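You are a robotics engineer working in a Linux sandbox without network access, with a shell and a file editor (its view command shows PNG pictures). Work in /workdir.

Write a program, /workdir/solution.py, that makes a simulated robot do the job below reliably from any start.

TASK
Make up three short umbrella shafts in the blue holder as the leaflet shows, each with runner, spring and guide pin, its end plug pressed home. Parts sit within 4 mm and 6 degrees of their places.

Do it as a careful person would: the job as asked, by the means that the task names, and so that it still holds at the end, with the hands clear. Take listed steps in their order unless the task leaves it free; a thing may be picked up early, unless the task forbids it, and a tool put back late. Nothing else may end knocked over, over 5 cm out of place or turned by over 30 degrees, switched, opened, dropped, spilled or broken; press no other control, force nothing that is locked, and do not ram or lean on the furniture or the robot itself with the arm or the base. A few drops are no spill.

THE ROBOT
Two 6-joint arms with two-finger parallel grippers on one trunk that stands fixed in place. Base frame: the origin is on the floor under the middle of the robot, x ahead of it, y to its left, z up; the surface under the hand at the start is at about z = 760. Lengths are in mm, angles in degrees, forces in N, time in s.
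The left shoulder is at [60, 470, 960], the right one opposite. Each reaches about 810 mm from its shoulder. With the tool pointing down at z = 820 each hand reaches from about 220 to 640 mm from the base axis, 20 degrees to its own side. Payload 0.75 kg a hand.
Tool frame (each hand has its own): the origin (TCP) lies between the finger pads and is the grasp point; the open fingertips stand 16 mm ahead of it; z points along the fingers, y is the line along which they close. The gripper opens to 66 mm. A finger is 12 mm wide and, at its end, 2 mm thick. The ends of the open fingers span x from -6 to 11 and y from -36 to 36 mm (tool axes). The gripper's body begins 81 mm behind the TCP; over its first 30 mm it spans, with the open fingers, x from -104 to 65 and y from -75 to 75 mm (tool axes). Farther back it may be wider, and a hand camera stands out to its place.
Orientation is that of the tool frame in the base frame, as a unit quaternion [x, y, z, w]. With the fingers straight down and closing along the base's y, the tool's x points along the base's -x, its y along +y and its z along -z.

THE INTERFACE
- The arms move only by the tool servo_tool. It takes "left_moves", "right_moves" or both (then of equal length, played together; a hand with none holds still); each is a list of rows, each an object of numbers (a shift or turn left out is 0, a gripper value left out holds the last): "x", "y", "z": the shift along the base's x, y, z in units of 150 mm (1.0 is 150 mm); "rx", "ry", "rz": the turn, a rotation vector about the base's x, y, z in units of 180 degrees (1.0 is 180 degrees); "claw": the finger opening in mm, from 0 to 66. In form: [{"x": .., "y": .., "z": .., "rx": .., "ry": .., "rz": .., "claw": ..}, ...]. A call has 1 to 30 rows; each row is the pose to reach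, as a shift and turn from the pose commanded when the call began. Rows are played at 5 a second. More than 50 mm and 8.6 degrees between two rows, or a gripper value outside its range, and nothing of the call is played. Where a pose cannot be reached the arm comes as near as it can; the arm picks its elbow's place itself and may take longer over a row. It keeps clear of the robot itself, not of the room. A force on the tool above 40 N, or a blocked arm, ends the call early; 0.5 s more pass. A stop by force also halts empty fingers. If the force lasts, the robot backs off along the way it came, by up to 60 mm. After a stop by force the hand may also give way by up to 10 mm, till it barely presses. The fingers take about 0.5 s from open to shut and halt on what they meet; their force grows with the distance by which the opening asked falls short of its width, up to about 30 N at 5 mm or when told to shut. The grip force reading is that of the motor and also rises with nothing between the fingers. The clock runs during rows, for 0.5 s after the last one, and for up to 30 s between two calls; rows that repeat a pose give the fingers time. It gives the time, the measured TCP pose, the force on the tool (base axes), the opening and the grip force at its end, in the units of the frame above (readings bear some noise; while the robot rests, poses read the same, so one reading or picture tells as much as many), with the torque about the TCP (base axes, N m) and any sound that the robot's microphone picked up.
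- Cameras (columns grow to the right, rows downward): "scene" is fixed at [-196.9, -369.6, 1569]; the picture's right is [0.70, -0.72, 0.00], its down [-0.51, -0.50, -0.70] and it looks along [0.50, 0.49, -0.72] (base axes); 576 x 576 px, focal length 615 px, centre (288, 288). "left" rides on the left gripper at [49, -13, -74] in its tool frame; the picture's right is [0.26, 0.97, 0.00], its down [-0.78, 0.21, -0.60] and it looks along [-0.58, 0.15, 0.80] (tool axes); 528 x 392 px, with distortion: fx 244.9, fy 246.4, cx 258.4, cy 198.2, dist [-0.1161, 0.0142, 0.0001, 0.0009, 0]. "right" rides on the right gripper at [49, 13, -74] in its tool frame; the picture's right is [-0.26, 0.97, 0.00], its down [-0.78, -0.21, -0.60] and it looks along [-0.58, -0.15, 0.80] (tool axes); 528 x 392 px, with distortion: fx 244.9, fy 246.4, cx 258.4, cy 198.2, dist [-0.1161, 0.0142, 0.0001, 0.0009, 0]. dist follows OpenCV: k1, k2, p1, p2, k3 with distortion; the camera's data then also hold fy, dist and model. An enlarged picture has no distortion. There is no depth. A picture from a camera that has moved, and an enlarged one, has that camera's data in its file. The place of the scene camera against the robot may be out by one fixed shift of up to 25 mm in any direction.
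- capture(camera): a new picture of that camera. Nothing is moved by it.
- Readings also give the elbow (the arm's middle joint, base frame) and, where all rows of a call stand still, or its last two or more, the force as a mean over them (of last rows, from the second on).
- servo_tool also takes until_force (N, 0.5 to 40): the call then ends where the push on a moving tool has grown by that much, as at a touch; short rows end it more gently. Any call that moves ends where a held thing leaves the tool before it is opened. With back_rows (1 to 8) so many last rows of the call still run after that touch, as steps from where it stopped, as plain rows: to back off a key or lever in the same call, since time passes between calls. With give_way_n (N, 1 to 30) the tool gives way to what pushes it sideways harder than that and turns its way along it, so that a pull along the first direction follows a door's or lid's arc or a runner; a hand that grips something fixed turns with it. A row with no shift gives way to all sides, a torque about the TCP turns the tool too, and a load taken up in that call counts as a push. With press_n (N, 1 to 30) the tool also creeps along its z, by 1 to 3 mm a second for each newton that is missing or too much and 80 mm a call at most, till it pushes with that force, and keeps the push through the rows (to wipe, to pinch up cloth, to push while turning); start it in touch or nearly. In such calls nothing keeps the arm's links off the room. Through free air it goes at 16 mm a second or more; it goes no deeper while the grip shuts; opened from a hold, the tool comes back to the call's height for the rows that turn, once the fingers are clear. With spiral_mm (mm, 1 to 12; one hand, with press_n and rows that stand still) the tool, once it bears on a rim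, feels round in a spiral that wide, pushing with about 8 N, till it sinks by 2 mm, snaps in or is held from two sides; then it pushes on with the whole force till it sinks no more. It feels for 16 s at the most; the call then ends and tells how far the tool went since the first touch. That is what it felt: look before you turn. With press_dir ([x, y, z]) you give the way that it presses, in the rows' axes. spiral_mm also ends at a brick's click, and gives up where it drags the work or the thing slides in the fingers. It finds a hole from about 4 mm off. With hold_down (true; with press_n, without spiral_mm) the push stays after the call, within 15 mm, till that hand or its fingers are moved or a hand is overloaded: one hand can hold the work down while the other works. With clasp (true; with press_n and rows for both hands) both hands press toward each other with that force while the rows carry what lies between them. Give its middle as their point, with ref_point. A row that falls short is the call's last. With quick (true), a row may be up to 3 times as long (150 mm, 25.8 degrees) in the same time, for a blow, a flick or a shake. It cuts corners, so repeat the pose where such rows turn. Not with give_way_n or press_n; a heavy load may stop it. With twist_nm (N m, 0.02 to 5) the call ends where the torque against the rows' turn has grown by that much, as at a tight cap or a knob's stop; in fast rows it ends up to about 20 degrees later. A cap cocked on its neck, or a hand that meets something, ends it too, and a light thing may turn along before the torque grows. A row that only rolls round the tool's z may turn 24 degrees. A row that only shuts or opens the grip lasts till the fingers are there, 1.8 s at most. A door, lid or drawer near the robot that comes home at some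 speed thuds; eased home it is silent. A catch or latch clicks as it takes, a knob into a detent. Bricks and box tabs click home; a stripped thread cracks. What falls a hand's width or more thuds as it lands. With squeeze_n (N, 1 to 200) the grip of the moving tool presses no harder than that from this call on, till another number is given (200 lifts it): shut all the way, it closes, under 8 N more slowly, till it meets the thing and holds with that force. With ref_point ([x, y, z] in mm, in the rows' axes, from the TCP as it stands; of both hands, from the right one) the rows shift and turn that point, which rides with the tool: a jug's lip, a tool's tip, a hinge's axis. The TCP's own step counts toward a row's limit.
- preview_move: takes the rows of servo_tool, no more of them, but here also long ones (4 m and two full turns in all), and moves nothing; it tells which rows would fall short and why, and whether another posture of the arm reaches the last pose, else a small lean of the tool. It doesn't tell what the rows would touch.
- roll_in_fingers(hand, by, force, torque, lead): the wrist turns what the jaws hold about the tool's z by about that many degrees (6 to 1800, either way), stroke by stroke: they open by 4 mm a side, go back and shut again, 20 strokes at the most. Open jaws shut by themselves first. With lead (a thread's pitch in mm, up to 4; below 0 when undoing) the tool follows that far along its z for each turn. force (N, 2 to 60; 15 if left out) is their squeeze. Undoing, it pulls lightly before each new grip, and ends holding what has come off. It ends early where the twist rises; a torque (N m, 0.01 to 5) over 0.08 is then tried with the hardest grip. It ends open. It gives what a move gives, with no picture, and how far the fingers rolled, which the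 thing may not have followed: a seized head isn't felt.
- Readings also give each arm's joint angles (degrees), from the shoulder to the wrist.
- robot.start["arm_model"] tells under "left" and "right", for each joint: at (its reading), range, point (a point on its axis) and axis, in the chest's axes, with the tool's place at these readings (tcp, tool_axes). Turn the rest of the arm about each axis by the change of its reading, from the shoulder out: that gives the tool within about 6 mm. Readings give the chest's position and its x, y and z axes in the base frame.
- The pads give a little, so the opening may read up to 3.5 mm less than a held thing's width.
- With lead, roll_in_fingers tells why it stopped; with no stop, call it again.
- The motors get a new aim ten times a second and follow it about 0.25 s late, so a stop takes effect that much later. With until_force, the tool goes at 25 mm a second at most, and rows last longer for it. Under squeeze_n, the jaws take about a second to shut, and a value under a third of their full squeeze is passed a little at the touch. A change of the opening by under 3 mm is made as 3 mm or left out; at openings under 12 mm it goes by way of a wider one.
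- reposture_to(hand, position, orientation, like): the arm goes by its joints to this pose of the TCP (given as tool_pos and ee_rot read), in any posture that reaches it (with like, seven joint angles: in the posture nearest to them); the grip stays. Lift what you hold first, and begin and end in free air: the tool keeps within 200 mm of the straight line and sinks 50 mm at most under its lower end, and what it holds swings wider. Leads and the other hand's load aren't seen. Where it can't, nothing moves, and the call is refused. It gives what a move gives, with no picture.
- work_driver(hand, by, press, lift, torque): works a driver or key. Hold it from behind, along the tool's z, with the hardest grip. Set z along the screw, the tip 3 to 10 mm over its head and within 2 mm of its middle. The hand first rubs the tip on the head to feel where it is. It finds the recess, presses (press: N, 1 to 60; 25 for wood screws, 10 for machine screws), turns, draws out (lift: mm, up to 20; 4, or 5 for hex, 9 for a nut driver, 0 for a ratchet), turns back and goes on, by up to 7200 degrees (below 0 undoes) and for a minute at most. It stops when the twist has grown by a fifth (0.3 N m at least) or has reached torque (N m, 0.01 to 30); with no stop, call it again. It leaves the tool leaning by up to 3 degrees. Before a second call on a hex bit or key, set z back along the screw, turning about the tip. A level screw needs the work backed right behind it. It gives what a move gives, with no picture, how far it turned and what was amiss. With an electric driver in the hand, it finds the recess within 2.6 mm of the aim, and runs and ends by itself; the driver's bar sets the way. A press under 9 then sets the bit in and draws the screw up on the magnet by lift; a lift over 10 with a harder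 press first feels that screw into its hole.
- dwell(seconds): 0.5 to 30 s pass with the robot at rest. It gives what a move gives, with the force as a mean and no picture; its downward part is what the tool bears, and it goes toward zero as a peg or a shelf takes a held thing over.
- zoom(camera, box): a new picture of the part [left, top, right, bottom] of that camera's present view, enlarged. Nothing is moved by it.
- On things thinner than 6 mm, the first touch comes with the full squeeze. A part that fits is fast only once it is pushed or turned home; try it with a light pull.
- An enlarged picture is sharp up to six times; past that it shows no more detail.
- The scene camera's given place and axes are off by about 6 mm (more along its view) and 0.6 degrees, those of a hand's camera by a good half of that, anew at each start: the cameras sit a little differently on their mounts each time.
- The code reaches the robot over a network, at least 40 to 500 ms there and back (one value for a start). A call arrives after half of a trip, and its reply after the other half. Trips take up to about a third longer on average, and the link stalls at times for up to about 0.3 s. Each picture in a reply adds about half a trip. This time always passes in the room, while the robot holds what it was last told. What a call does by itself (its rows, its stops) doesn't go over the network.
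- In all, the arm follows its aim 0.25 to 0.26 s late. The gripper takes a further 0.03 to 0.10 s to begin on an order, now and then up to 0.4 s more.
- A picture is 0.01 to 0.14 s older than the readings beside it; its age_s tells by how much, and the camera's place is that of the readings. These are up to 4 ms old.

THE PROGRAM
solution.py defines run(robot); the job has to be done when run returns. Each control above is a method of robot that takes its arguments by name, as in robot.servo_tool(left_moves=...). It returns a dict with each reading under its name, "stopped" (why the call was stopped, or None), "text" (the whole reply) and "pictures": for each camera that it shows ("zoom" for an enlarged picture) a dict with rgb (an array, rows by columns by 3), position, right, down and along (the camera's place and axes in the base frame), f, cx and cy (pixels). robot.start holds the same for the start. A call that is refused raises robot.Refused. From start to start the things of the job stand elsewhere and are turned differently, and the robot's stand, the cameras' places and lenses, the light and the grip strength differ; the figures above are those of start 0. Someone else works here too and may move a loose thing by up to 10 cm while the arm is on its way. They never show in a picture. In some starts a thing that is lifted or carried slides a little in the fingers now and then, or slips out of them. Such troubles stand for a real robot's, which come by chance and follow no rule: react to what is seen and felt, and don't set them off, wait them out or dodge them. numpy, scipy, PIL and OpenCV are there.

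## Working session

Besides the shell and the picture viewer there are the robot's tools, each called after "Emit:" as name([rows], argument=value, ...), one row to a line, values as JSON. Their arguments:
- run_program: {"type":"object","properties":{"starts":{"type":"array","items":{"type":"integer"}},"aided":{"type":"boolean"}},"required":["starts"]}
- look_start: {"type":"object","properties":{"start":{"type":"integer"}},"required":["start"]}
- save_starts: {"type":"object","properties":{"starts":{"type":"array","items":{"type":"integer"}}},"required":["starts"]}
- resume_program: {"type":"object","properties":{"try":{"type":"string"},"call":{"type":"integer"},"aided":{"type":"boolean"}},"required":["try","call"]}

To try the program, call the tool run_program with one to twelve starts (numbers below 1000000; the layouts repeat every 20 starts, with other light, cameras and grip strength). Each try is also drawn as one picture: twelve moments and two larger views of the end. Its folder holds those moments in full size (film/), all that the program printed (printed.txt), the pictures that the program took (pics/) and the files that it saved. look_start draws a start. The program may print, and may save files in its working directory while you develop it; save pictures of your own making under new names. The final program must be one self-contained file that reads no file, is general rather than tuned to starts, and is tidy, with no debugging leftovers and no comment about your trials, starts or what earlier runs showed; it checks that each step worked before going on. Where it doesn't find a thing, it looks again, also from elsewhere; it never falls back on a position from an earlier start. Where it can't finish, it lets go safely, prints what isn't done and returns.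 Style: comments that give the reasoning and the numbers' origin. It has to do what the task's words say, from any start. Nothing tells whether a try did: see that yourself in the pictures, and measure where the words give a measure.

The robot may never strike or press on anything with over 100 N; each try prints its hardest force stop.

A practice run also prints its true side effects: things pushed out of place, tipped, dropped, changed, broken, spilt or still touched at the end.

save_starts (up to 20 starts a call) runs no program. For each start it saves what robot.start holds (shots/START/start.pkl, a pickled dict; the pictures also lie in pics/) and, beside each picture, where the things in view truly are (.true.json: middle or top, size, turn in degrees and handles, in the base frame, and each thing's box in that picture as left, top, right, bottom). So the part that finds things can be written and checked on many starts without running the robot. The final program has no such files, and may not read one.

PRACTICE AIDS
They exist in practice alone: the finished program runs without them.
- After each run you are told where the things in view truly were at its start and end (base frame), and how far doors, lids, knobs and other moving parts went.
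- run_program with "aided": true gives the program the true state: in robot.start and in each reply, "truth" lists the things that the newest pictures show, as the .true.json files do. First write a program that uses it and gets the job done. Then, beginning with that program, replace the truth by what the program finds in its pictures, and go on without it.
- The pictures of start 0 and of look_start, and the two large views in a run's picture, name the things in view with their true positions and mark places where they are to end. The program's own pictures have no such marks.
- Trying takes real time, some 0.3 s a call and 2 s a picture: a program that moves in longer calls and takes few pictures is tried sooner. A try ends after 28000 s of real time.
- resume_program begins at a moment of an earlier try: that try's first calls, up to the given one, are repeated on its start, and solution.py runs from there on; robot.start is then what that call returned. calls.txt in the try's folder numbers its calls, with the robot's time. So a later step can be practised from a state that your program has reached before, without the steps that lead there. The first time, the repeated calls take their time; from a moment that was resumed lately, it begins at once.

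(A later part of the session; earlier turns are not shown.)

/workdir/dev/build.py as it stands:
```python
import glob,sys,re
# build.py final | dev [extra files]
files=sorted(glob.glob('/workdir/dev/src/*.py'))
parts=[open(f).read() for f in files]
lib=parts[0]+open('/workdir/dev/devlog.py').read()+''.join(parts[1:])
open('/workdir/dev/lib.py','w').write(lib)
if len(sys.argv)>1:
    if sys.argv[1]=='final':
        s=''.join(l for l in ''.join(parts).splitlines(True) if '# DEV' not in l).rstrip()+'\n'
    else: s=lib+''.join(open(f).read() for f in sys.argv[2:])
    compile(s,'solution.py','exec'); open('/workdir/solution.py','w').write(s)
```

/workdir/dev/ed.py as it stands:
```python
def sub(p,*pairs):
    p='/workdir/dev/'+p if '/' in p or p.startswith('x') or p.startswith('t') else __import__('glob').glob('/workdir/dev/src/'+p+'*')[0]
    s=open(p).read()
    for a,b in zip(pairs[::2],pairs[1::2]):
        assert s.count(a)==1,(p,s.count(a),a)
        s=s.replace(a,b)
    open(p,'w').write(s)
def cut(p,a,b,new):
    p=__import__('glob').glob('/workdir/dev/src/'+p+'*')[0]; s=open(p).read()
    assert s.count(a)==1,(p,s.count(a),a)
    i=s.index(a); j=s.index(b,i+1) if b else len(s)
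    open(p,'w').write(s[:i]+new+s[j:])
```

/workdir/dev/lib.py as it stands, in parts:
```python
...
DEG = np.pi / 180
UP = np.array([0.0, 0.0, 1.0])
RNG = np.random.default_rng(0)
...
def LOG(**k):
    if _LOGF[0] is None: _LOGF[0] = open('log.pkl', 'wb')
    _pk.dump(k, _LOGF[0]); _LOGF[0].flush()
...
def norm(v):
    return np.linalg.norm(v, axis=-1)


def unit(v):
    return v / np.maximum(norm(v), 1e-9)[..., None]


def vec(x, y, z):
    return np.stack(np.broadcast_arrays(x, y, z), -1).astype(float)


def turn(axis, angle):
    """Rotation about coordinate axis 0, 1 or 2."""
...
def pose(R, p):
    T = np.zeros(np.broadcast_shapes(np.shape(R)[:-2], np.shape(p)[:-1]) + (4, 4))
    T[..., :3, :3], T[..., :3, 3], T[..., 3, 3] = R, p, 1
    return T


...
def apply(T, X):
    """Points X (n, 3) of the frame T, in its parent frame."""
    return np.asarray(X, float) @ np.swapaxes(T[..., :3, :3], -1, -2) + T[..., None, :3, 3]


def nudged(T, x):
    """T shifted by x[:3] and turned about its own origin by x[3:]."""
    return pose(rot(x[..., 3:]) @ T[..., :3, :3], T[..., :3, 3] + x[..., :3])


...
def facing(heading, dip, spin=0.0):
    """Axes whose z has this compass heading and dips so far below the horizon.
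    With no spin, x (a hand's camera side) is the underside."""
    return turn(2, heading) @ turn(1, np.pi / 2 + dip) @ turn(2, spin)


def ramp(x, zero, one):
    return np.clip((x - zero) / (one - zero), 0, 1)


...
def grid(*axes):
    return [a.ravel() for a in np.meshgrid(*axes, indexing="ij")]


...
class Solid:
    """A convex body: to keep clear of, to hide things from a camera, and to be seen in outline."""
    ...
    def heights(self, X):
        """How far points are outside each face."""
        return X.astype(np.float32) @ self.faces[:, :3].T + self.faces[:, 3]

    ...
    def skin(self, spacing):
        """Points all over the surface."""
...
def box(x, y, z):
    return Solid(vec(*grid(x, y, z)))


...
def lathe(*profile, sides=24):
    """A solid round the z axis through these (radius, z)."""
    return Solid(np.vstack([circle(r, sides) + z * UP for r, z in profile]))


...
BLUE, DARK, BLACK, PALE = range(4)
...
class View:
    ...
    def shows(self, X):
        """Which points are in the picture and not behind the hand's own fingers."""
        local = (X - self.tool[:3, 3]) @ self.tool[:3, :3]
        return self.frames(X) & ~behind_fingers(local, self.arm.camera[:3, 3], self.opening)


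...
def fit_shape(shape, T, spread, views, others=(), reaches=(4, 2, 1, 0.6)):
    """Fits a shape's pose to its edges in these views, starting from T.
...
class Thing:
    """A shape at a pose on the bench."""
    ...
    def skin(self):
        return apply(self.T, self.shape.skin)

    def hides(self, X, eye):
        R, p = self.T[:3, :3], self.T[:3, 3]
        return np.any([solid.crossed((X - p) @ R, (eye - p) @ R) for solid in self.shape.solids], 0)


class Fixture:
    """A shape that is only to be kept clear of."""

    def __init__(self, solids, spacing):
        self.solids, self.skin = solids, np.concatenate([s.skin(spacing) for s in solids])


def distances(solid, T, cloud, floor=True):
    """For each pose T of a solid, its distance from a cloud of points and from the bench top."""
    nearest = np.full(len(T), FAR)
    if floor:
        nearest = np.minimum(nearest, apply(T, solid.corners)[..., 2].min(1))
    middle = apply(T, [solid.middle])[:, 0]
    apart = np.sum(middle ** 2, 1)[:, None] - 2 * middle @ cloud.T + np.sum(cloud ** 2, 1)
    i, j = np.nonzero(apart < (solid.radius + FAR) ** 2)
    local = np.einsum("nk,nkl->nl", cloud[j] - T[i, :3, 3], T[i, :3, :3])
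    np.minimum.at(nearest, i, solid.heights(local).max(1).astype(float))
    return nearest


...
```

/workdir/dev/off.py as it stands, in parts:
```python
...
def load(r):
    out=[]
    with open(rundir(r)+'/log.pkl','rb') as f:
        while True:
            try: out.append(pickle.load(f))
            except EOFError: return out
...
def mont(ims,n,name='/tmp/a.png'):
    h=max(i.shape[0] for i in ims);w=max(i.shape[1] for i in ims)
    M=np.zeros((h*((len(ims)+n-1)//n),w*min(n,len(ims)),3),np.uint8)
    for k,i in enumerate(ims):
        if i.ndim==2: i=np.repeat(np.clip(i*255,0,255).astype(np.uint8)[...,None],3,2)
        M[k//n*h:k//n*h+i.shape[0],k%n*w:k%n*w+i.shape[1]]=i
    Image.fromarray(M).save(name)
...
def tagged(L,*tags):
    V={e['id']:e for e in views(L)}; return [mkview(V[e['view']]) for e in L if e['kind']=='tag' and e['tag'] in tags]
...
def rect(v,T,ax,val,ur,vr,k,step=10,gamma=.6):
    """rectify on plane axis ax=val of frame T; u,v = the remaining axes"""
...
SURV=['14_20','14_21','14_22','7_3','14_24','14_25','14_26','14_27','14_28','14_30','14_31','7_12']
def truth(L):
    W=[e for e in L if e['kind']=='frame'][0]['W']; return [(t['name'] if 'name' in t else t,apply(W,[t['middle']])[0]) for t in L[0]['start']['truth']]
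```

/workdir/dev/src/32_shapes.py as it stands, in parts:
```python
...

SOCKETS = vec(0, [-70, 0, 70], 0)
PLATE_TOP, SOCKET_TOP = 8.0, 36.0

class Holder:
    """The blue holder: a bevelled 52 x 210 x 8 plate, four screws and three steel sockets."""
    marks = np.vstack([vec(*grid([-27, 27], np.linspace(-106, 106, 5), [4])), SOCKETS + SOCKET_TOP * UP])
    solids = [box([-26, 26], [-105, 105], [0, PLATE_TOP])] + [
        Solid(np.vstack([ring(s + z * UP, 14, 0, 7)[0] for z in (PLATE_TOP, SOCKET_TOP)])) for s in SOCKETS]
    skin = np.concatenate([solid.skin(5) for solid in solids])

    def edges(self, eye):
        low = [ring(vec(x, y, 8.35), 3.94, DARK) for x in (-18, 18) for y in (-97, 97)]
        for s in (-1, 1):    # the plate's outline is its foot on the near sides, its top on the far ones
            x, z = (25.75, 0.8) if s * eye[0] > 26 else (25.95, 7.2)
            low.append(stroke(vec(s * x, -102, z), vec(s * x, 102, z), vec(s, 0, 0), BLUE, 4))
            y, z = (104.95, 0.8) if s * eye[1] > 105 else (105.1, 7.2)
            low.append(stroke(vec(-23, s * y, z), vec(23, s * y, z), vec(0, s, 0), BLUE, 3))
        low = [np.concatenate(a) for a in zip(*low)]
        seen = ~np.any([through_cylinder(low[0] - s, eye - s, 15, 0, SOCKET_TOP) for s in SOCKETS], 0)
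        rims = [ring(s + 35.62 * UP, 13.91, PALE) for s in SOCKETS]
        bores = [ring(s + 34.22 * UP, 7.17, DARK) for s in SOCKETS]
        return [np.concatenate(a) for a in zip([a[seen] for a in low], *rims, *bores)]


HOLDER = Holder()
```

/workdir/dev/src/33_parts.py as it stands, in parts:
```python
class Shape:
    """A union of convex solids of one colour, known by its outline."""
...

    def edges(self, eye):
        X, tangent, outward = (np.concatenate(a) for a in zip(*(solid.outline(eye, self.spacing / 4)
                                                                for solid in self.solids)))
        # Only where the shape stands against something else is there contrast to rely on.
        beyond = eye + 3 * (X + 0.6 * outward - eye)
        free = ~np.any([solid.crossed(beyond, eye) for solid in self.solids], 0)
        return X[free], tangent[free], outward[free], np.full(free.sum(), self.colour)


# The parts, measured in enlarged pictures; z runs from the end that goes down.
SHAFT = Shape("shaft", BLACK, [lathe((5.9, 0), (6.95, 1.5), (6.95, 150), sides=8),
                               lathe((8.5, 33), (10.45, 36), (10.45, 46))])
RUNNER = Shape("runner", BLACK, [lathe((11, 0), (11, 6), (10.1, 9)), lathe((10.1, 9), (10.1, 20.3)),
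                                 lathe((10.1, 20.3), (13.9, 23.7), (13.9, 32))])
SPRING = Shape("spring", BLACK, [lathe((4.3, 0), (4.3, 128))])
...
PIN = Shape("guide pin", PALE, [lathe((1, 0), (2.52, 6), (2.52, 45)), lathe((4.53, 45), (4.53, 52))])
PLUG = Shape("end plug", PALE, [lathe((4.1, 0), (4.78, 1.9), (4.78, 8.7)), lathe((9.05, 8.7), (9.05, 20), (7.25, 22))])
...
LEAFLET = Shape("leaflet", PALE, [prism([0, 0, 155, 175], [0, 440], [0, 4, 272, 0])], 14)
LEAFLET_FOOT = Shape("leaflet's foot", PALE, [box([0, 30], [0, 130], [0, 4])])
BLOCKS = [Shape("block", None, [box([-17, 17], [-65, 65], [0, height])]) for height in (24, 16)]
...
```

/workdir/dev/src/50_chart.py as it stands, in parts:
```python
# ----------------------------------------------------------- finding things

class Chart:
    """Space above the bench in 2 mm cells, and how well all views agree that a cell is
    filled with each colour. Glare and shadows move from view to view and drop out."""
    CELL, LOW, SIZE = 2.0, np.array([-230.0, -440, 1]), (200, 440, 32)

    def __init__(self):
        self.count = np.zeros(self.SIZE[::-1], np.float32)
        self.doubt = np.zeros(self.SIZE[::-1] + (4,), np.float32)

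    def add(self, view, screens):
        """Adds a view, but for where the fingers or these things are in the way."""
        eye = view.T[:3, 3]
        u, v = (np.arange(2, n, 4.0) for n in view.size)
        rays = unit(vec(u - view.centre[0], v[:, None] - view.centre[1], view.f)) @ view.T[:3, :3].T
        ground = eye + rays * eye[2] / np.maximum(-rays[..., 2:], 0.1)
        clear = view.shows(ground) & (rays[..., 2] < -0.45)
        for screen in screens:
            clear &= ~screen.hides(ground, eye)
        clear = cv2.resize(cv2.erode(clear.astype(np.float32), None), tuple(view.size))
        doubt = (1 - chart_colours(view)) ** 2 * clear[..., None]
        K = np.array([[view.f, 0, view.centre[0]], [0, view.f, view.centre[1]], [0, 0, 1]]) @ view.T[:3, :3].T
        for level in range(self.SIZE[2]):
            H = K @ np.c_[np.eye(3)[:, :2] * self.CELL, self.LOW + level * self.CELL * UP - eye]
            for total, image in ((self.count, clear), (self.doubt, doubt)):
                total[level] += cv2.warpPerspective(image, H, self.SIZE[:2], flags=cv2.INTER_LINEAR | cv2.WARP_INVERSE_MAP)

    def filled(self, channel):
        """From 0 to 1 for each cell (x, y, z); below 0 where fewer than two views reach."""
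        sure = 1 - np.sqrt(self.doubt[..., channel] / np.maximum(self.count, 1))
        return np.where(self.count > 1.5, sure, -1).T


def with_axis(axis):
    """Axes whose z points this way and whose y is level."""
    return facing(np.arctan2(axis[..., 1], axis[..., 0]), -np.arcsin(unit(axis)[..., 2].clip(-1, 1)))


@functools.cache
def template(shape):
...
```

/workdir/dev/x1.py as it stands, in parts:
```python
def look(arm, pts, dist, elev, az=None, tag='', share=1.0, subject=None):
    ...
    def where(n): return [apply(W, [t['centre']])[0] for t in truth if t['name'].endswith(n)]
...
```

```bash
cd /workdir/dev; sed -i "s/t\['middle'\]/t['centre']/" off.py; python3 t7.py 14_21 14_30 7_12
```

```text
14_21
leaflet 0.65 [-17.01 142.85] -1.6 | block 0.54 24.0 [-140.   -2.]| block 0.44 24.0 [  20. -203.]| block 0.36 24.0 [-116. -256.]
shaft | 0.61 0.77/0.58 e3 m2 t90 | 0.48 0.74/0.61 e2 m13 t90 | 0.50 0.41/0.32 e15 m13 t85 | 0.50 0.77/0.62 e3 m2 t90 
runner | 0.77 0.87/0.42 e4 m1 t0 | 0.77 0.94/0.48 e6 m1 t0 | 0.77 0.80/0.41 e5 m1 t0 | 0.66 0.38/0.27 e149 m10 t162 
end plug | 0.78 0.75/0.38 e5 m1 t88 | 0.73 0.64/0.34 e5 m1 t92 | 0.73 0.26/0.20 e200 m2 t28 | 0.69 0.19/0.17 e183 m2 t35 
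guide pin | 0.74 0.64/0.34 e7 m4 t2 | 0.75 0.28/0.27 e359 m5 t98 | 0.73 0.61/0.36 e7 m3 t2 | 0.74 0.10/0.07 e398 m7 t109 
spring | 0.66 0.43/0.42 e6 m1 t90 | 0.59 0.43/0.43 e6 m3 t91 | 0.63 0.45/0.44 e7 m2 t90 | 0.46 0.15/0.12 e285 m5 t92 
8.406224012374878
14_30
leaflet 0.66 [-17.33 214.87] -1.1 | block 0.56 24.0 [-158.    4.]| block 0.47 24.0 [ -14. -217.]| block 0.31 24.0 [-140. -224.]
shaft | 0.68 0.67/0.53 e7 m2 t90 | 0.66 0.70/0.65 e7 m3 t89 | 0.67 0.47/0.45 e328 m1 t90 | 0.50 0.70/0.46 e7 m11 t89 
runner | 0.81 0.84/0.46 e7 m2 t0 | 0.81 0.79/0.37 e6 m2 t1 | 0.79 0.87/0.34 e7 m1 t0 | 0.62 0.20/0.18 e198 m10 t166 
end plug | 0.84 0.85/0.81 e6 m9 t8 | 0.76 0.75/0.36 e6 m2 t88 | 0.70 0.23/0.16 e251 m2 t72 | 0.62 0.35/0.33 e342 m5 t4 
guide pin | 0.72 0.55/0.29 e6 m3 t2 | 0.71 0.60/0.34 e6 m3 t2 | 0.71 0.56/0.31 e6 m3 t4 | 0.69 0.43/0.39 e491 m5 t13 
spring | 0.53 0.28/0.27 e5 m2 t89 | 0.52 0.24/0.24 e5 m2 t92 | 0.50 0.27/0.25 e4 m3 t90 | 0.33 0.00/0.00 e440 m0 t85 
8.238120555877686
7_12
leaflet 0.67 [-31.95 276.1 ] -3.1 | block 0.65 24.0 [-141.    2.]| block 0.41 24.0 [  -0. -232.]| block 0.26 24.0 [-107. -194.]
shaft | 0.65 0.71/0.62 e2 m13 t88 | 0.65 0.84/0.68 e2 m6 t90 | 0.64 0.60/0.54 e2 m4 t87 | 0.59 0.49/0.45 e368 m3 t87 
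runner | 0.72 0.83/0.42 e1 m1 t1 | 0.70 0.80/0.39 e3 m1 t1 | 0.63 0.69/0.28 e5 m2 t1 | 0.53 0.18/0.17 e145 m3 t31 
end plug | 0.77 0.40/0.35 e205 m7 t20 | 0.71 0.51/0.38 e5 m2 t29 | 0.66 0.36/0.31 e251 m6 t44 | 0.66 0.25/0.20 e226 m6 t124 
guide pin | 0.71 0.57/0.57 e530 m6 t94 | 0.63 0.59/0.40 e520 m9 t93 | 0.59 0.15/0.12 e369 m1 t84 | 0.63 0.33/0.30 e497 m6 t14 
spring | 0.48 0.03/0.02 e179 m3 t91 | 0.53 0.49/0.49 e6 m1 t90 | 0.44 0.56/0.54 e19 m2 t90 | 0.40 0.03/0.03 e216 m3 t92 
9.271523237228394
```

```bash
cd /workdir/dev; python3 - <<'EOF'
from ed import *
cut('33',"LEAFLET_FOOT",None,'''

def rest(rail):
    """A wooden rest for three parts lying along y, with rails at y = +-rail."""
    return Shape("rest", None, [box([-52, 52], [-rail - 12, rail + 12], [0, 4])]
                 + [box([-52, 52], [y - 4, y + 4], [4, 22]) for y in (-rail, rail)])


RACKS = {SHAFT: rest(62), SPRING: rest(45), PIN: Shape("block", None, [box([-65, 65], [-17, 17], [0, 24])])}
PLUG_BLOCK = Shape("block", None, [box([-65, 65], [-17, 17], [0, 16])])


''')
sub('40','''    def hides(self, X, eye):
        R, p = self.T''','''    def at(self, z):
        """The point so far along its axis."""
        return self.T[:3, 3] + z * self.T[:3, 2]

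    @property
    def middle(self):
        return self.at(self.shape.length / 2)

    def away(self, X):
        """Roughly how far these points are outside it."""
        return self.shape.away((X - self.T[:3, 3]) @ self.T[:3, :3])

    def hides(self, X, eye):
        R, p = self.T''')
cut('40','class Fixture','def distances','')
sub('33','''    def edges(self, eye):''','''    def away(self, X):
        return np.min([solid.heights(X).max(-1) for solid in self.solids], 0)

    def edges(self, eye):''')
open('src/50_chart.py','w').write('''# ----------------------------------------------------------- finding things
NEUTRAL, SOOTY, BRIGHT, WIRY, WOODEN = range(5)
# Each part's look in a chart, and the tilts (degrees from upright) in which it can come to rest.
LOOKS = {SHAFT: (SOOTY, [90]), RUNNER: (SOOTY, [0, 0, 84, 180]), PLUG: (BRIGHT, [0, 90, 90, 180]),
         PIN: (BRIGHT, [0, 90]), SPRING: (WIRY, [90])}


def chart_colours(view):
    """How much each pixel has each look, with brightness and hue judged against the bench's."""
    light, neutral = view.rgb.mean(-1), view.classes[..., BLACK]
    warm = 1 - np.maximum(neutral, view.classes[..., BLUE])
    bench = warm >= warm.mean()
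    light = light / np.median(light[bench])
    r, g, b = np.moveaxis(cv2.GaussianBlur(view.rgb, (0, 0), 1.5), -1, 0)
    yellow = (g - b) / np.maximum(r - b + 3, 1)

    def soft(image):    # over about a third of a spring's pitch
        return cv2.GaussianBlur(image, (0, 0), 1.3 * view.f / view.T[2, 3])

    return np.dstack([neutral, neutral * ramp(light, 1.1, 0.85), neutral * ramp(light, 0.75, 1.0),
                      ramp(soft(np.abs(soft(view.tone) - view.tone).mean(-1)), 2, 6) * ramp(soft(neutral), 0, 0.3),
                      warm * ramp(yellow - np.percentile(yellow[bench], 35), 0.06, 0.16)]).astype(np.float32)


class Chart:
    """Space above the bench in 2 mm cells, and how well all views agree that a cell is filled
    with something of each look. Glare moves from view to view and so drops out."""
    CELL, LOW, SIZE = 2.0, np.array([-230.0, -440, 1]), (200, 440, 33)

    def __init__(self, views, screens):
        """Screens are tall things, behind which a view tells nothing."""
        total = np.zeros(self.SIZE[::-1] + (6,), np.float32)
        for view in views:
            eye = view.T[:3, 3]
            u, v = (np.arange(2, n, 4.0) for n in view.size)
            rays = unit(vec(u - view.centre[0], v[:, None] - view.centre[1], view.f)) @ view.T[:3, :3].T
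            ground = eye + rays * eye[2] / np.maximum(-rays[..., 2:], 0.1)
            clear = view.shows(ground) & (rays[..., 2] < -0.45)
            for screen in screens:
                clear &= ~screen.hides(ground, eye)
            clear = cv2.resize(cv2.erode(clear.astype(np.float32), None), tuple(view.size))[..., None]
            doubts = np.dstack([(1 - chart_colours(view)) ** 2 * clear, clear])
            K = np.array([[view.f, 0, view.centre[0]], [0, view.f, view.centre[1]], [0, 0, 1]]) @ view.T[:3, :3].T
            for level in range(self.SIZE[2]):
                H = K @ np.c_[np.eye(3)[:, :2] * self.CELL, self.LOW + level * self.CELL * UP - eye]
                total[level] += cv2.warpPerspective(doubts, H, self.SIZE[:2], flags=cv2.INTER_LINEAR | cv2.WARP_INVERSE_MAP)
        doubt, count = total.T[:5], total.T[5]
        self.filled = np.where(count > 1.5, 1 - np.sqrt(doubt / np.maximum(count, 1)), -1)    # -1 is unseen

    def drop_wide_patches(self):
        """Whatever is neutral over 44 mm (the floor, the pile of umbrellas) is no part. Returns its cells."""
        disc = cv2.getStructuringElement(cv2.MORPH_ELLIPSE, (23, 23))
        wide = cv2.morphologyEx(np.ascontiguousarray(np.abs(self.filled[NEUTRAL]) > 0.4, np.uint8), cv2.MORPH_OPEN, disc)
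        self.filled[:, wide > 0] = -1
        return wide

    def erase(self, thing, margin):
        """Empties the cells that a known thing accounts for."""
        corners = (apply(thing.T, thing.shape.corners) - self.LOW) / self.CELL
        low, high = (np.clip(c, 0, self.SIZE).astype(int) for c in (corners.min(0) - margin, corners.max(0) + margin + 1))
        cells = np.stack(grid(*map(np.arange, low, high)))
        self.filled[:, *cells[:, thing.away(self.LOW + cells.T * self.CELL) < margin]] = 0

    def best_match(self, shape, look, tilts=None):
        """The score (up to 1) and pose at which a shape's inside is fullest and the shell around it
        emptiest: the best of many random poses, bred on. With no tilts it stands on the bench."""
        filled, (inside, shell) = self.filled[look], template(shape)
        cells = np.argwhere(filled > 0.6)
        if not len(cells):
            return 0.0, np.eye(4)

        def read(T, X):
            at = np.rint((apply(T, X) - self.LOW) / self.CELL).astype(int)
            return filled[*np.clip(at, 0, np.array(self.SIZE) - 1).T].T * (at[..., 2] >= 0)

        def score(T):
            around = read(T, shell)
            afloat = ramp(apply(T, shape.corners)[..., 2].min(1), 22, 34)    # no rack is higher than 24
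            return np.maximum(read(T, inside), 0).mean(1) - np.where(around < 0, 0.7, around).mean(1) - afloat

        n, middle = 5000, inside.mean(0)
        back, reach = pose(np.eye(3), -middle), norm(inside - middle).max()
        yaw = RNG.uniform(-1, 1, n) * (0.25 if shape is LEAFLET else np.pi)    # the leaflet faces the robot
        T = (pose(turn(2, yaw) @ turn(1, RNG.choice(tilts or [0], n) * DEG), self.LOW + RNG.choice(cells, n) * self.CELL)
             @ pose(np.eye(3), middle - RNG.choice(inside, n)))
        free = np.array([1, 1, 1, 1 / reach, 1 / reach, 1 / reach])
        if not tilts:
            T[:, 2, 3], free[2:5] = middle[2], 0
        for width in np.geomspace(8, 0.6, 16):
            T = T[np.argsort(-score(T @ back))[:30]]
            changes = RNG.standard_normal((300, 6)) * (RNG.random((300, 6)) < 0.5) * free * width
            T = np.concatenate([T, np.repeat(T, 10, 0) @ nudged(np.eye(4), changes)])
        scores = score(T @ back)
        return scores.max(), T[scores.argmax()] @ back


@functools.cache
def template(shape):
    """Points inside a shape, and points in a shell around it."""
    if shape is LEAFLET:    # along its foot and up its near side
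        s, depth = np.linspace(0, 1, 60), RNG.uniform(1, 7, 60)
        return [np.vstack([vec(d, 200 * s, 1), vec(33 * s, d, 4 + 58 * s)]) for d in (depth, -depth)]
    X = RNG.uniform(shape.corners[0] - 7, shape.corners[-1] + 7, (60000, 3))
    X = X[(RNG.random(len(X)) < 0.3) | (X[:, 2] < 8) | (X[:, 2] > shape.length - 8)]    # the ends tell most
    away = shape.away(X)
    return X[away < -0.5][:120], X[(away > 2) & (away < 7)][:160]


def levelled(T):
    """A part's pose, turned about its own axis till its y is level: a shaft lies flat side up."""
    axis = T[:3, 2]
    return pose(facing(np.arctan2(axis[1], axis[0]), -np.arcsin(axis[2].clip(-1, 1))), T[:3, 3])


def fit_either_way(shape, T, views, others):
    """Fits a part that may also lie the other way round; gives the share of edges that agree, and its pose."""
    spread = [3, 3, 3] + [min(0.3, 8 / shape.length)] * 3
    starts = (T, T @ pose(turn(1, np.pi), shape.length * UP))
    T, _, share = max((fit_shape(shape, levelled(s), spread, views, others) for s in starts), key=lambda fit: fit[2])
    return share, T


def find_parts(chart, views, shape, count, others):
    """The parts of one kind that a chart and the edges in its views bear out best, at most `count`."""
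    found, kept = [], chart.filled.copy()
    for _ in range(count + 2):
        score, T = chart.best_match(shape, *LOOKS[shape])
        if score < 0.3:
            break
        chart.erase(Thing(shape, T), 4)
        share, T = fit_either_way(shape, T, [view for view in views if view.shows(T[None, :3, 3])[0]], others)
        part = Thing(shape, T)
        chart.erase(part, 5)
        part.merit = (round(score, 2), round(share, 2))  # DEV
        if share > (0.15 if shape is SPRING else 0.35) and all(norm(part.middle - p.middle) > 12 for _, p in found):
            found.append((score + share, part))
    chart.filled = kept
    LOG(kind='found', name=shape.name, found=[(p.merit, p.T) for _, p in found])  # DEV
    return [part for _, part in sorted(found, key=lambda f: -f[0])[:count]]


def rack_under(parts):
    """The rack in which three like parts sit side by side, if they do."""
    middles = np.array([part.middle for part in parts])
    row = np.linalg.svd(middles - middles.mean(0))[2][0] if parts[0].shape is PIN else parts[0].T[:3, 1]
    return Thing(RACKS[parts[0].shape], pose(turn(2, np.arctan2(row[1], row[0])), middles.mean(0) * [1, 1, 0]))


''')
sub('32','''    skin = np.concatenate([solid.skin(5) for solid in solids])
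''','''    skin = np.concatenate([solid.skin(5) for solid in solids])
''')
EOF
python3 - <<'EOF'
import re
s=open('/workdir/dev/src/32_shapes.py').read(); p=open('/workdir/dev/src/33_parts.py').read()
i=p.index('# The parts, measured'); shape=p[:i]; open('/workdir/dev/src/33_parts.py','w').write(p[i:])
s=s.replace('SOCKETS = vec',shape+'SOCKETS = vec',1).replace('class Holder:','class Holder(Shape):')
a=s.index('    solids = [box([-26'); b=s.index('\n    def edges',a)
s=s[:a]+s[b:]
s=s.replace('HOLDER = Holder()','''HOLDER = Holder("holder", BLUE, [box([-26, 26], [-105, 105], [0, PLATE_TOP])]
                + [Solid(lathe((14, PLATE_TOP), (14, SOCKET_TOP)).corners + s) for s in SOCKETS])''')
open('/workdir/dev/src/32_shapes.py','w').write(s)
EOF
cat > t7.py <<'EOF'
from off import *
for r in sys.argv[1:] or SURV:
    L=load(r); V=tagged(L,'survey'); t=time.time(); c=Chart(V,[]); tr=truth(L); last={}
    lib.LOG=lambda **k:last.update(k)
    s,T=c.best_match(LEAFLET,NEUTRAL); print(r,'leaflet %.2f'%s,T[:2,3].round(),'%.1f'%(np.arctan2(T[1,0],T[0,0])/DEG),end=' ')
    things=[Thing(HOLDER,np.eye(4)),Thing(LEAFLET,T)]
    c.drop_wide_patches()
    for th in things: c.erase(th,1)
    s,T=c.best_match(PLUG_BLOCK,WOODEN); print('block %.2f'%s,T[:2,3].round()); off=None
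    for shape in LOOKS:
        P=find_parts(c,V,shape,3,things); print('  ',shape.name[-4:],end=':')
        for p in P: c.erase(p,5)
        D=np.array([min((p.middle-x for nm,x in tr if shape.name in nm and 'wood' not in nm),key=norm) for p in P])
        if off is None: off=np.median(D,0)
        print(' '.join('%d/%d'%(100*m[0],100*m[1]) for m,_ in last['found']),'e',norm(D-off).round().astype(int),end='')
        things+=P
        if shape in RACKS: things.append(rack_under(P)); c.erase(things[-1],3)
    s,T=c.best_match(PLUG_BLOCK,WOODEN); print(' block %.2f'%s,T[:2,3].round(),'%.0fs'%(time.time()-t)); things.append(Thing(PLUG_BLOCK,T))
    pickle.dump([(th.shape.name,th.shape.corners,th.T) for th in things],open(f'/tmp/things_{r}.pkl','wb'))
EOF
python3 t7.py
```

```text
14_20 leaflet 0.63 [-35. 136.] -5.8 block 0.70 [-140.  -11.]
   haft:61/87 62/78 51/63 36/43 e [1 0 1]   nner:77/92 77/84 73/85 e [ 2  3 44]   plug:81/86 73/74 73/71 e [4 2 2]    pin:80/59 77/54 76/60 46/38 49/35 e [5 6 5]   ring:74/39 73/40 64/47 e [7 6 6] block 0.70 [-140.  -11.] 11s
14_21 leaflet 0.79 [-14. 144.] 0.3 block 0.56 [-140.   -1.]
   haft:61/70 51/77 48/51 38/46 e [1 0 8]   nner:82/93 79/81 78/84 e [4 1 3]   plug:83/75 80/65 60/67 47/38 e [3 3 3]    pin:79/60 78/59 78/61 e [6 5 5]   ring:67/43 67/42 65/42 e [5 5 5] block 0.56 [-140.   -1.] 9s
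14_22 leaflet 0.67 [-29. 139.] -4.2 block 0.51 [-139.   -0.]
   haft:67/63 65/68 63/51 e [0 1 3]   nner:77/85 76/85 76/81 e [2 1 1]   plug:82/79 78/48 80/79 e [0 2 5]    pin:79/54 78/56 77/50 53/35 50/73 e [4 4 3]   ring:63/27 59/28 60/35 e [2 2 3] block 0.51 [-139.   -7.] 10s
7_3 leaflet 0.67 [-12. 138.] 0.7 block 0.53 [-142.    2.]
   haft:62/65 61/52 52/68 49/71 e [3 1 1]   nner:80/86 81/85 77/80 e [2 2 2]   plug:81/74 83/84 78/81 e [1 2 7]    pin:73/51 71/48 69/44 50/45 e [2 2 2]   ring:69/40 68/39 59/48 e [2 2 1] block 0.52 [-141.    1.] 10s
14_24 leaflet 0.59 [-31. 144.] -3.4 block 0.56 [-126.    9.]
   haft:68/73 60/53 61/55 e [2 0 1]   nner:78/78 76/78 70/70 e [3 3 4]   plug:82/82 80/77 73/82 55/53 45/74 e [4 3 4]    pin:80/63 79/60 78/53 63/37 65/47 e [4 4 4]   ring:70/46 72/43 67/45 e [4 3 4] block 0.55 [-126.   10.] 9s
14_25 leaflet 0.76 [-22. 132.] -2.0 block 0.42 [-149.   62.]
   haft:67/79 64/76 59/76 e [1 0 0]   nner:80/92 80/82 73/76 e [2 3 4]   plug:81/84 80/81 79/60 68/37 48/36 e [2 1 4]    pin:81/50 80/59 74/59 e [5 5 4]   ring:73/55 72/61 71/65 e [4 4 5] block 0.41 [-148.   61.] 9s
14_26 leaflet 0.69 [-16. 131.] 3.0 block 0.67 [-136.   13.]
   haft:56/66 53/60 52/67 e [1 0 9]   nner:77/69 73/71 68/69 e [2 1 2]   plug:79/82 76/59 72/79 e [2 1 1]    pin:81/54 77/62 76/62 e [1 1 1]   ring:77/36 78/40 75/35 e [2 2 2] block 0.66 [-136.   14.] 10s
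14_27 leaflet 0.69 [-17. 128.] -1.2 block 0.66 [-144.   34.]
   haft:62/78 56/56 56/60 e [0 3 5]   nner:80/98 80/84 79/99 e [5 4 3]   plug:81/80 80/83 77/75 e [ 4 10  5]    pin:78/61 75/61 74/56 e [5 6 5]   ring:76/47 77/47 76/57 e [5 4 5] block 0.66 [-143.   35.] 9s
14_28 leaflet 0.68 [-14. 128.] 0.1 block 0.59 [-150.   36.]
   haft:68/82 68/85 57/75 48/49 e [0 0 1]   nner:80/77 79/69 76/70 e [0 0 1]   plug:81/83 75/71 72/66 e [3 2 1]    pin:78/67 75/60 75/65 48/40 e [1 1 1]   ring:76/53 76/52 73/48 e [2 1 1] block 0.54 [-149.   29.] 9s
14_30 leaflet 0.79 [-15. 144.] 0.2 block 0.58 [-158.   -5.]
   haft:67/71 66/69 50/71 e [0 0 0]   nner:82/81 81/86 81/81 e [1 2 0]   plug:83/78 76/73 62/60 47/40 46/38 e [8 2 2]    pin:78/60 77/54 76/54 e [3 2 3]   ring:57/30 56/25 56/27 e [3 4 3] block 0.57 [-157.   -2.] 9s
14_31 leaflet 0.62 [-14. 142.] 0.0 block 0.61 [-61. 101.]
   haft:65/76 64/77 62/71 43/48 e [0 1 1]   nner:78/78 74/85 66/71 e [3 4 5]   plug:80/81 81/73 73/74 e [3 5 4]    pin:80/68 80/69 77/65 70/71 e [6 6 5]   ring:71/35 72/39 71/38 e [6 7 7] block 0.60 [-61. 101.] 11s
7_12 leaflet 0.59 [-31. 148.] -1.4 block 0.64 [-140.    1.]
   haft:67/84 63/60 63/80 44/35 e [0 1 1]   nner:74/84 72/81 64/70 53/35 e [2 2 4]   plug:78/78 70/45 33/52 e [ 4  3 62]    pin:65/38 e [8]   ring:56/51 53/66 51/61 31/15 e [6 6 6] block 0.64 [-140.    1.] 11s
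```

```bash
cd /workdir/dev; python3 - <<'EOF'
from ed import *
sub('50','# along its foot and up its near side','# along the two sides of its foot that meet at the near corner','vec(33 * s, d, 4 + 58 * s)','vec(120 * s, d, 1)')
sub('t7.py',"    things=[Thing(HOLDER","    T,_,s=fit_shape(LEAFLET,T,[4,8,.1,.001,.001,.03],V,reaches=(10,6,3,1.5)); print('-> %.2f'%s,T[:2,3].round(),'%.1f'%(np.arctan2(T[1,0],T[0,0])/DEG),end=' ')\n    things=[Thing(HOLDER",
"    for shape in LOOKS:","    F=c.filled; mont([cv2.resize(np.dstack([F[k,...,z]*(F[k,...,z]>0)*255 for k in (SOOTY,BRIGHT)]+[(F[0,...,z]<0)*90]).astype(np.uint8),None,fx=2,fy=2,interpolation=0) for z in (0,4,25)],1)\n    for shape in LOOKS:")
EOF
python3 t7.py 14_30 14_20 7_12 | grep -v '^  '
```

```text
14_30 leaflet 0.91 [-14. 144.] 0.4 -> 0.64 [-16. 145.] -0.1 block 0.50 [-158.   -2.]
14_20 leaflet 0.87 [-35. 135.] -6.0 -> 0.76 [-34. 136.] -5.8 block 0.63 [-139.   -3.]
7_12 leaflet 0.90 [-32. 151.] -1.9 -> 0.64 [-30. 151.] -1.6 block 0.58 [-140.    1.]
```

View /tmp/a.png

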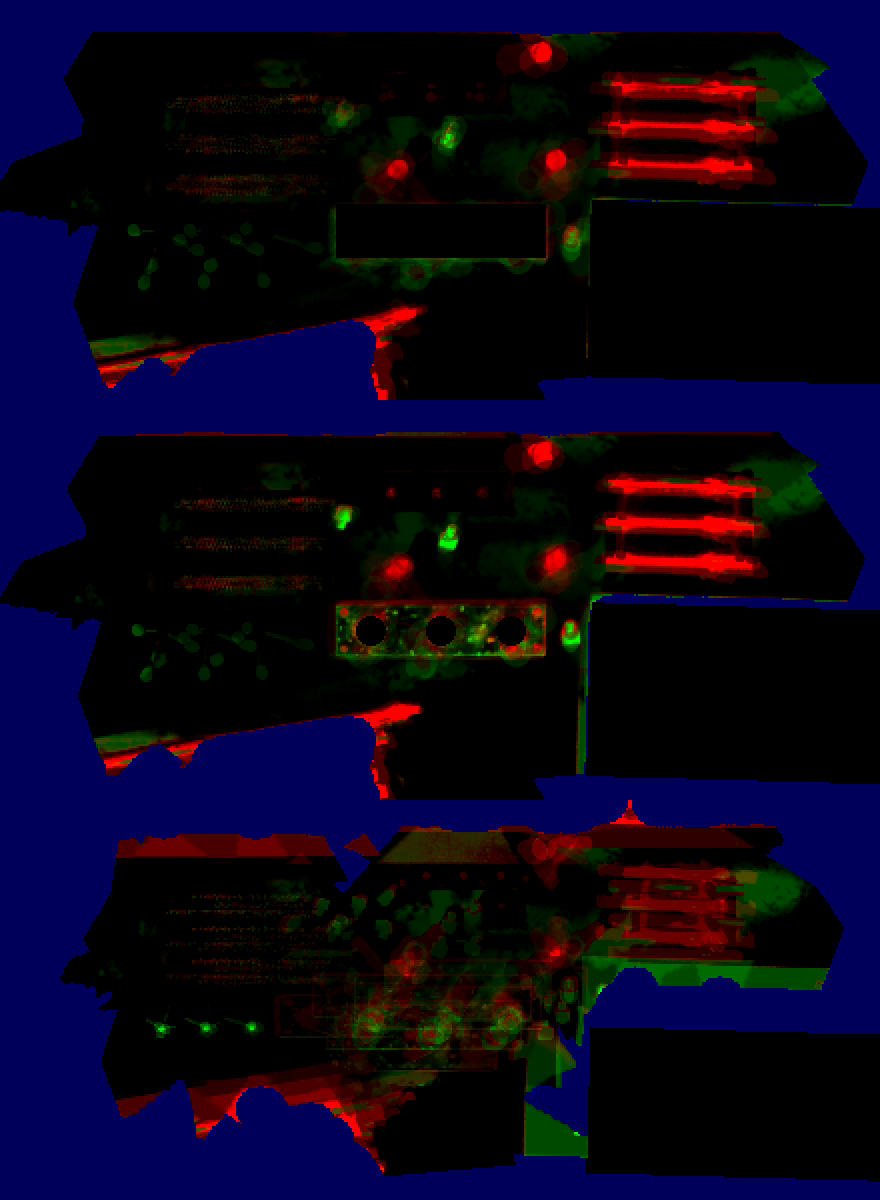

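```bash
cd /workdir/dev; cp src/50_chart.py /tmp/50.bak; python3 - <<'EOF'
from ed import *
sub('50',"        if share > (0.15","        if shape in (PLUG,PIN): print(part.merit, part.middle.round(), T[:3,2])\n        if share > (0.15")
EOF
python3 t7.py 7_12; cp /tmp/50.bak src/50_chart.py
cat > t8.py <<'EOF'
from off import *
V=tagged(load('7_12'),'survey'); ims=[]
for P,ur,vr,z in (([5,131,0],(-25,25),(-25,25),9),([0,-232,0],(-25,25),(-25,25),55)):
    ims+=[rect(v,pose(np.eye(3),P),2,z,ur,vr,4,25,1) for v in V if v.shows(np.array([P]))[0]]
mont(ims,7)
EOF
python3 t8.py
```

```text
7_12 leaflet 0.90 [-32. 151.] -1.9 -> 0.64 [-30. 151.] -1.6 block 0.57 [-139.    3.]
   haft:72/80 71/84 65/65 54/45 e [1 0 0]   nner:75/81 77/83 66/70 e [2 2 5](np.float64(0.76), 0.76) [-94.   8.  10.] [ 0.96 -0.29  0.02]
(np.float64(0.65), 0.63) [-113.  -98.   11.] [-0.98  0.18  0.08]
(np.float64(0.65), 0.73) [  2. 129.   9.] [1.   0.06 0.03]
(np.float64(0.34), 0.15) [121. 147.  32.] [-0.37  0.27  0.89]
   plug:76/76 65/63 65/73 e [4 3 5](np.float64(0.62), 0.37) [  -3. -279.   32.] [-0.05 -0.02  1.  ]
(np.float64(0.59), 0.34) [  -4. -234.   31.] [-0.05  0.02  1.  ]
(np.float64(0.6), 0.3) [  -5. -193.   32.] [-0.03  0.19  0.98]
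(np.float64(0.48), 0.12) [116. 143.  11.] [ 0.01 -0.05  1.  ]
(np.float64(0.41), 0.12) [104. 141.  22.] [-0.11  0.13 -0.98]
    pin:62/37 e [9]   ring:53/50 55/65 50/18 45/61 e [6 6 6] block 0.58 [-140.    2.] 11s
```

View /tmp/a.png

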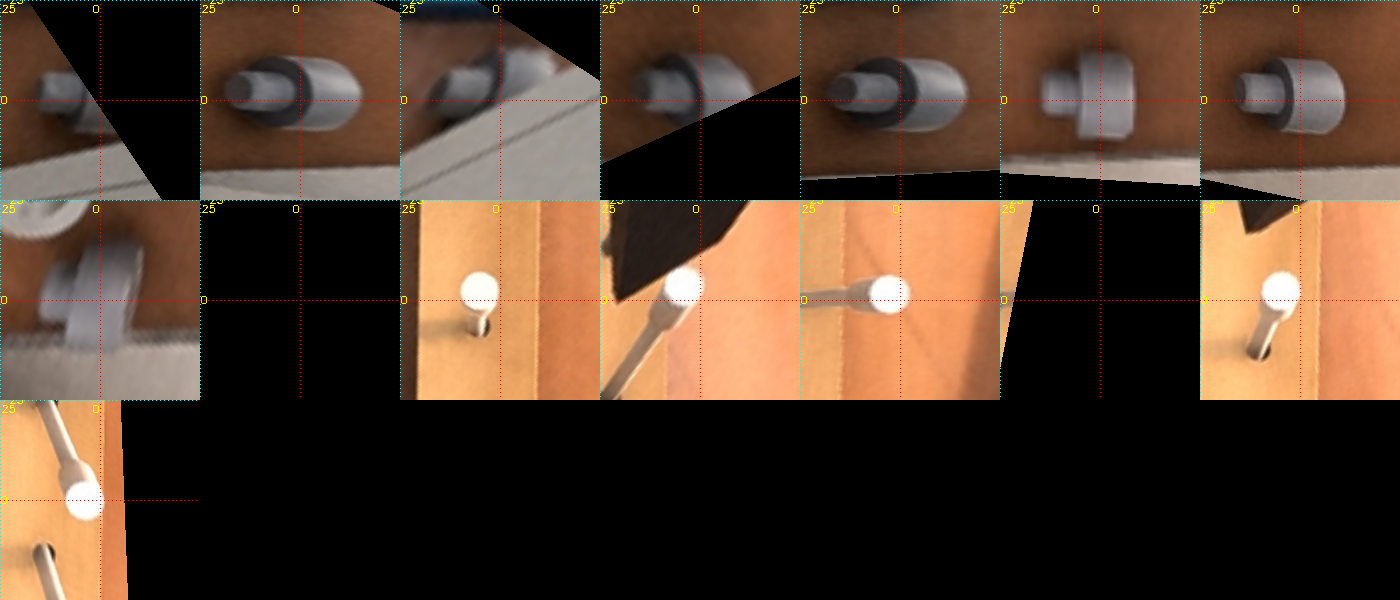

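```bash
cd /workdir/dev; python3 - <<'EOF'
from ed import *
sub('50','''        cells = np.argwhere(filled > 0.6)
''','''        cells = np.argwhere((filled > 0.6) & (cv2.blur(np.abs(filled), (21, 21)) < (0.65 if tilts else 0.9)))
''','(0.15 if shape is SPRING else 0.35)','(0.15 if shape is SPRING else 0.22)','found.append((score + share, part))','found.append((2 * score + share, part))','(round(score, 2), round(share, 2))','(float(score), share)')
sub('t7.py',"        things+=P\n","        things+=P\n        for m,T in last['found']:\n            if not any(p.T is T for p in P) and 2*m[0]+m[1]>1.3: print('\\nFALSE',r,shape.name,np.round(m,2),T[:3,3].round(),T[:3,2])\n")
EOF
python3 t7.py 14_20 14_21 14_22 7_3 14_24 14_25 > /tmp/o1 & python3 t7.py 14_26 14_27 14_28 14_30 14_31 7_12 > /tmp/o2; wait; cat /tmp/o1 /tmp/o2 | grep FALSE;  cat /tmp/o1 /tmp/o2 | grep -o 'e \[[^]]*\]' | tr '\n' ' '
```

```text
FALSE 14_20 runner [0.58 0.25] [ 73. -23.   6.] [ 0.5  -0.87 -0.03]
FALSE 14_21 runner [0.6  0.32] [ 72. -26.   7.] [ 0.57 -0.82  0.03]
FALSE 14_21 runner [0.53 0.26] [ 66. -57.  54.] [ 0.43  0.28 -0.86]
FALSE 14_22 shaft [0.54 0.5 ] [-76. 322.  10.] [ 0.02 -1.   -0.  ]
FALSE 14_22 runner [0.55 0.36] [ 78. -55.   9.] [0.29 0.95 0.1 ]
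FALSE 14_22 end plug [0.38 0.53] [149. 143.  18.] [-0.   -0.76 -0.65]
FALSE 7_3 runner [0.57 0.32] [ 91. -54.   0.] [-0.19  0.03  0.98]
FALSE 7_3 guide pin [0.47 0.45] [ 4.  8. 49.] [ 0.37 -0.26 -0.89]
FALSE 14_24 shaft [0.53 0.39] [-134.  331.    4.] [-0.01 -1.    0.  ]
FALSE 14_24 runner [0.54 0.37] [ 73. -83.  40.] [ 0.39  0.72 -0.57]
FALSE 14_24 end plug [0.52 0.56] [18. 86. 21.] [-0.17 -0.08 -0.98]
FALSE 14_24 end plug [0.43 0.58] [157. 137.   7.] [-0.89  0.45  0.08]
FALSE 14_24 guide pin [0.57 0.48] [25. 44.  6.] [-0.11  0.98  0.17]
FALSE 14_24 guide pin [0.49 0.36] [165. 141.   2.] [-0.99 -0.16  0.  ]
FALSE 14_25 runner [0.64 0.28] [ 87. -41.   2.] [-0.29 -0.04  0.96]
FALSE 14_25 end plug [0.57 0.3 ] [-189.  -63.   21.] [ 0.88 -0.14  0.46]
FALSE 14_26 runner [0.63 0.33] [ 80. -38.   7.] [ 0.62 -0.77 -0.14]
FALSE 14_26 end plug [0.53 0.39] [-130.   14.   41.] [-0.51  0.21 -0.84]
FALSE 14_27 shaft [0.58 0.76] [-121.  324.   20.] [-0.14 -0.99  0.01]
FALSE 14_27 runner [0.62 0.28] [-127.  279.   20.] [ 0.29  0.93 -0.23]
FALSE 14_27 runner [0.61 0.25] [ 82. -23.   9.] [ 0.1  -0.99  0.05]
FALSE 14_28 runner [0.57 0.25] [ 86. -40.   4.] [-0.28 -0.3   0.91]
FALSE 14_30 runner [0.62 0.25] [ 80. -55.   7.] [0.24 0.97 0.02]
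FALSE 14_30 guide pin [0.6  0.42] [ 3.  3. 46.] [ 0.39  0.47 -0.79]
FALSE 14_31 shaft [0.49 0.51] [-88. 346.   1.] [ 0.09 -1.    0.  ]
FALSE 14_31 runner [0.56 0.3 ] [ 83. -34.   6.] [ 0.22 -0.96  0.18]
FALSE 14_31 end plug [0.57 0.28] [-12. 296.  22.] [ 0.26  0.65 -0.71]
FALSE 14_31 guide pin [0.62 0.71] [-13. 290.   5.] [0.01 1.   0.05]
FALSE 7_12 runner [0.55 0.25] [ 78. -54.   8.] [0.36 0.93 0.06]
e [0 1 1] e [ 1  3 44] e [4 2 2] e [7 5 5] e [6 7 5] e [1 0 1] e [4 1 3] e [3 3 3] e [5 8 5] e [5 5 5] e [1 0 1] e [2 2 1] e [1 6 2] e [7 4 3] e [3 3 2] e [ 0  1 10] e [2 2 2] e [2 1 8] e [1 1 1] e [1 0 1] e [2 0 1] e [0 1 1] e [1 1 0] e [1 1 1] e [1 1 1] e [1 0 0] e [2 3 4] e [2 6 5] e [5 4 5] e [0 1 1] e [2 1 3] e [2 1 1] e [1 2 2] e [3 3 3] e [ 5  0 16] e [2 3 2] e [2 6 3] e [8 4 7] e [4 4 4] e [1 0 1] e [0 0 0] e [4 2 1] e [0 1 1] e [1 2 2] e [0 0 1] e [1 2 0] e [2 2 2] e [3 2 3] e [4 3 3] e [0 1 1] e [4 3 5] e [9 5 4] e [6 6 5] e [6 7 6] e [0 1 4] e [2 2 5] e [4 3 6] e [ 8 10  9] e [6 6 6] Traceback (most recent call last):
  File "/workdir/dev/t7.py", line 13, in <module>
    P=find_parts(c,V,shape,3,things); print('  ',shape.name[-4:],end=':')
  File "/workdir/dev/lib.py", line 1097, in find_parts
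    share, T = fit_either_way(shape, T, [view for view in views if view.shows(T[None, :3, 3])[0]], others)
               ~~~~~~~~~~~~~~^^^^^^^^^^^^^^^^^^^^^^^^^^^^^^^^^^^^^^^^^^^^^^^^^^^^^^^^^^^^^^^^^^^^^^^^^^^^^
  File "/workdir/dev/lib.py", line 1085, in fit_either_way
    T, _, share = max((fit_shape(shape, levelled(s), spread, views, others) for s in starts), key=lambda fit: fit[2])
                  ~~~^^^^^^^^^^^^^^^^^^^^^^^^^^^^^^^^^^^^^^^^^^^^^^^^^^^^^^^^^^^^^^^^^^^^^^^^^^^^^^^^^^^^^^^^^^^^^^^^
  File "/workdir/dev/lib.py", line 1085, in <genexpr>
    T, _, share = max((fit_shape(shape, levelled(s), spread, views, others) for s in starts), key=lambda fit: fit[2])
                       ~~~~~~~~~^^^^^^^^^^^^^^^^^^^^^^^^^^^^^^^^^^^^^^^^^^^
  File "/workdir/dev/lib.py", line 692, in fit_shape
    J, score, step = (np.concatenate(a) for a in zip(*(edge_profiles(shape, T, v, reach, others)
    ^^^^^^^^^^^^^^
ValueError: not enough values to unpack (expected 3, got 0)
```

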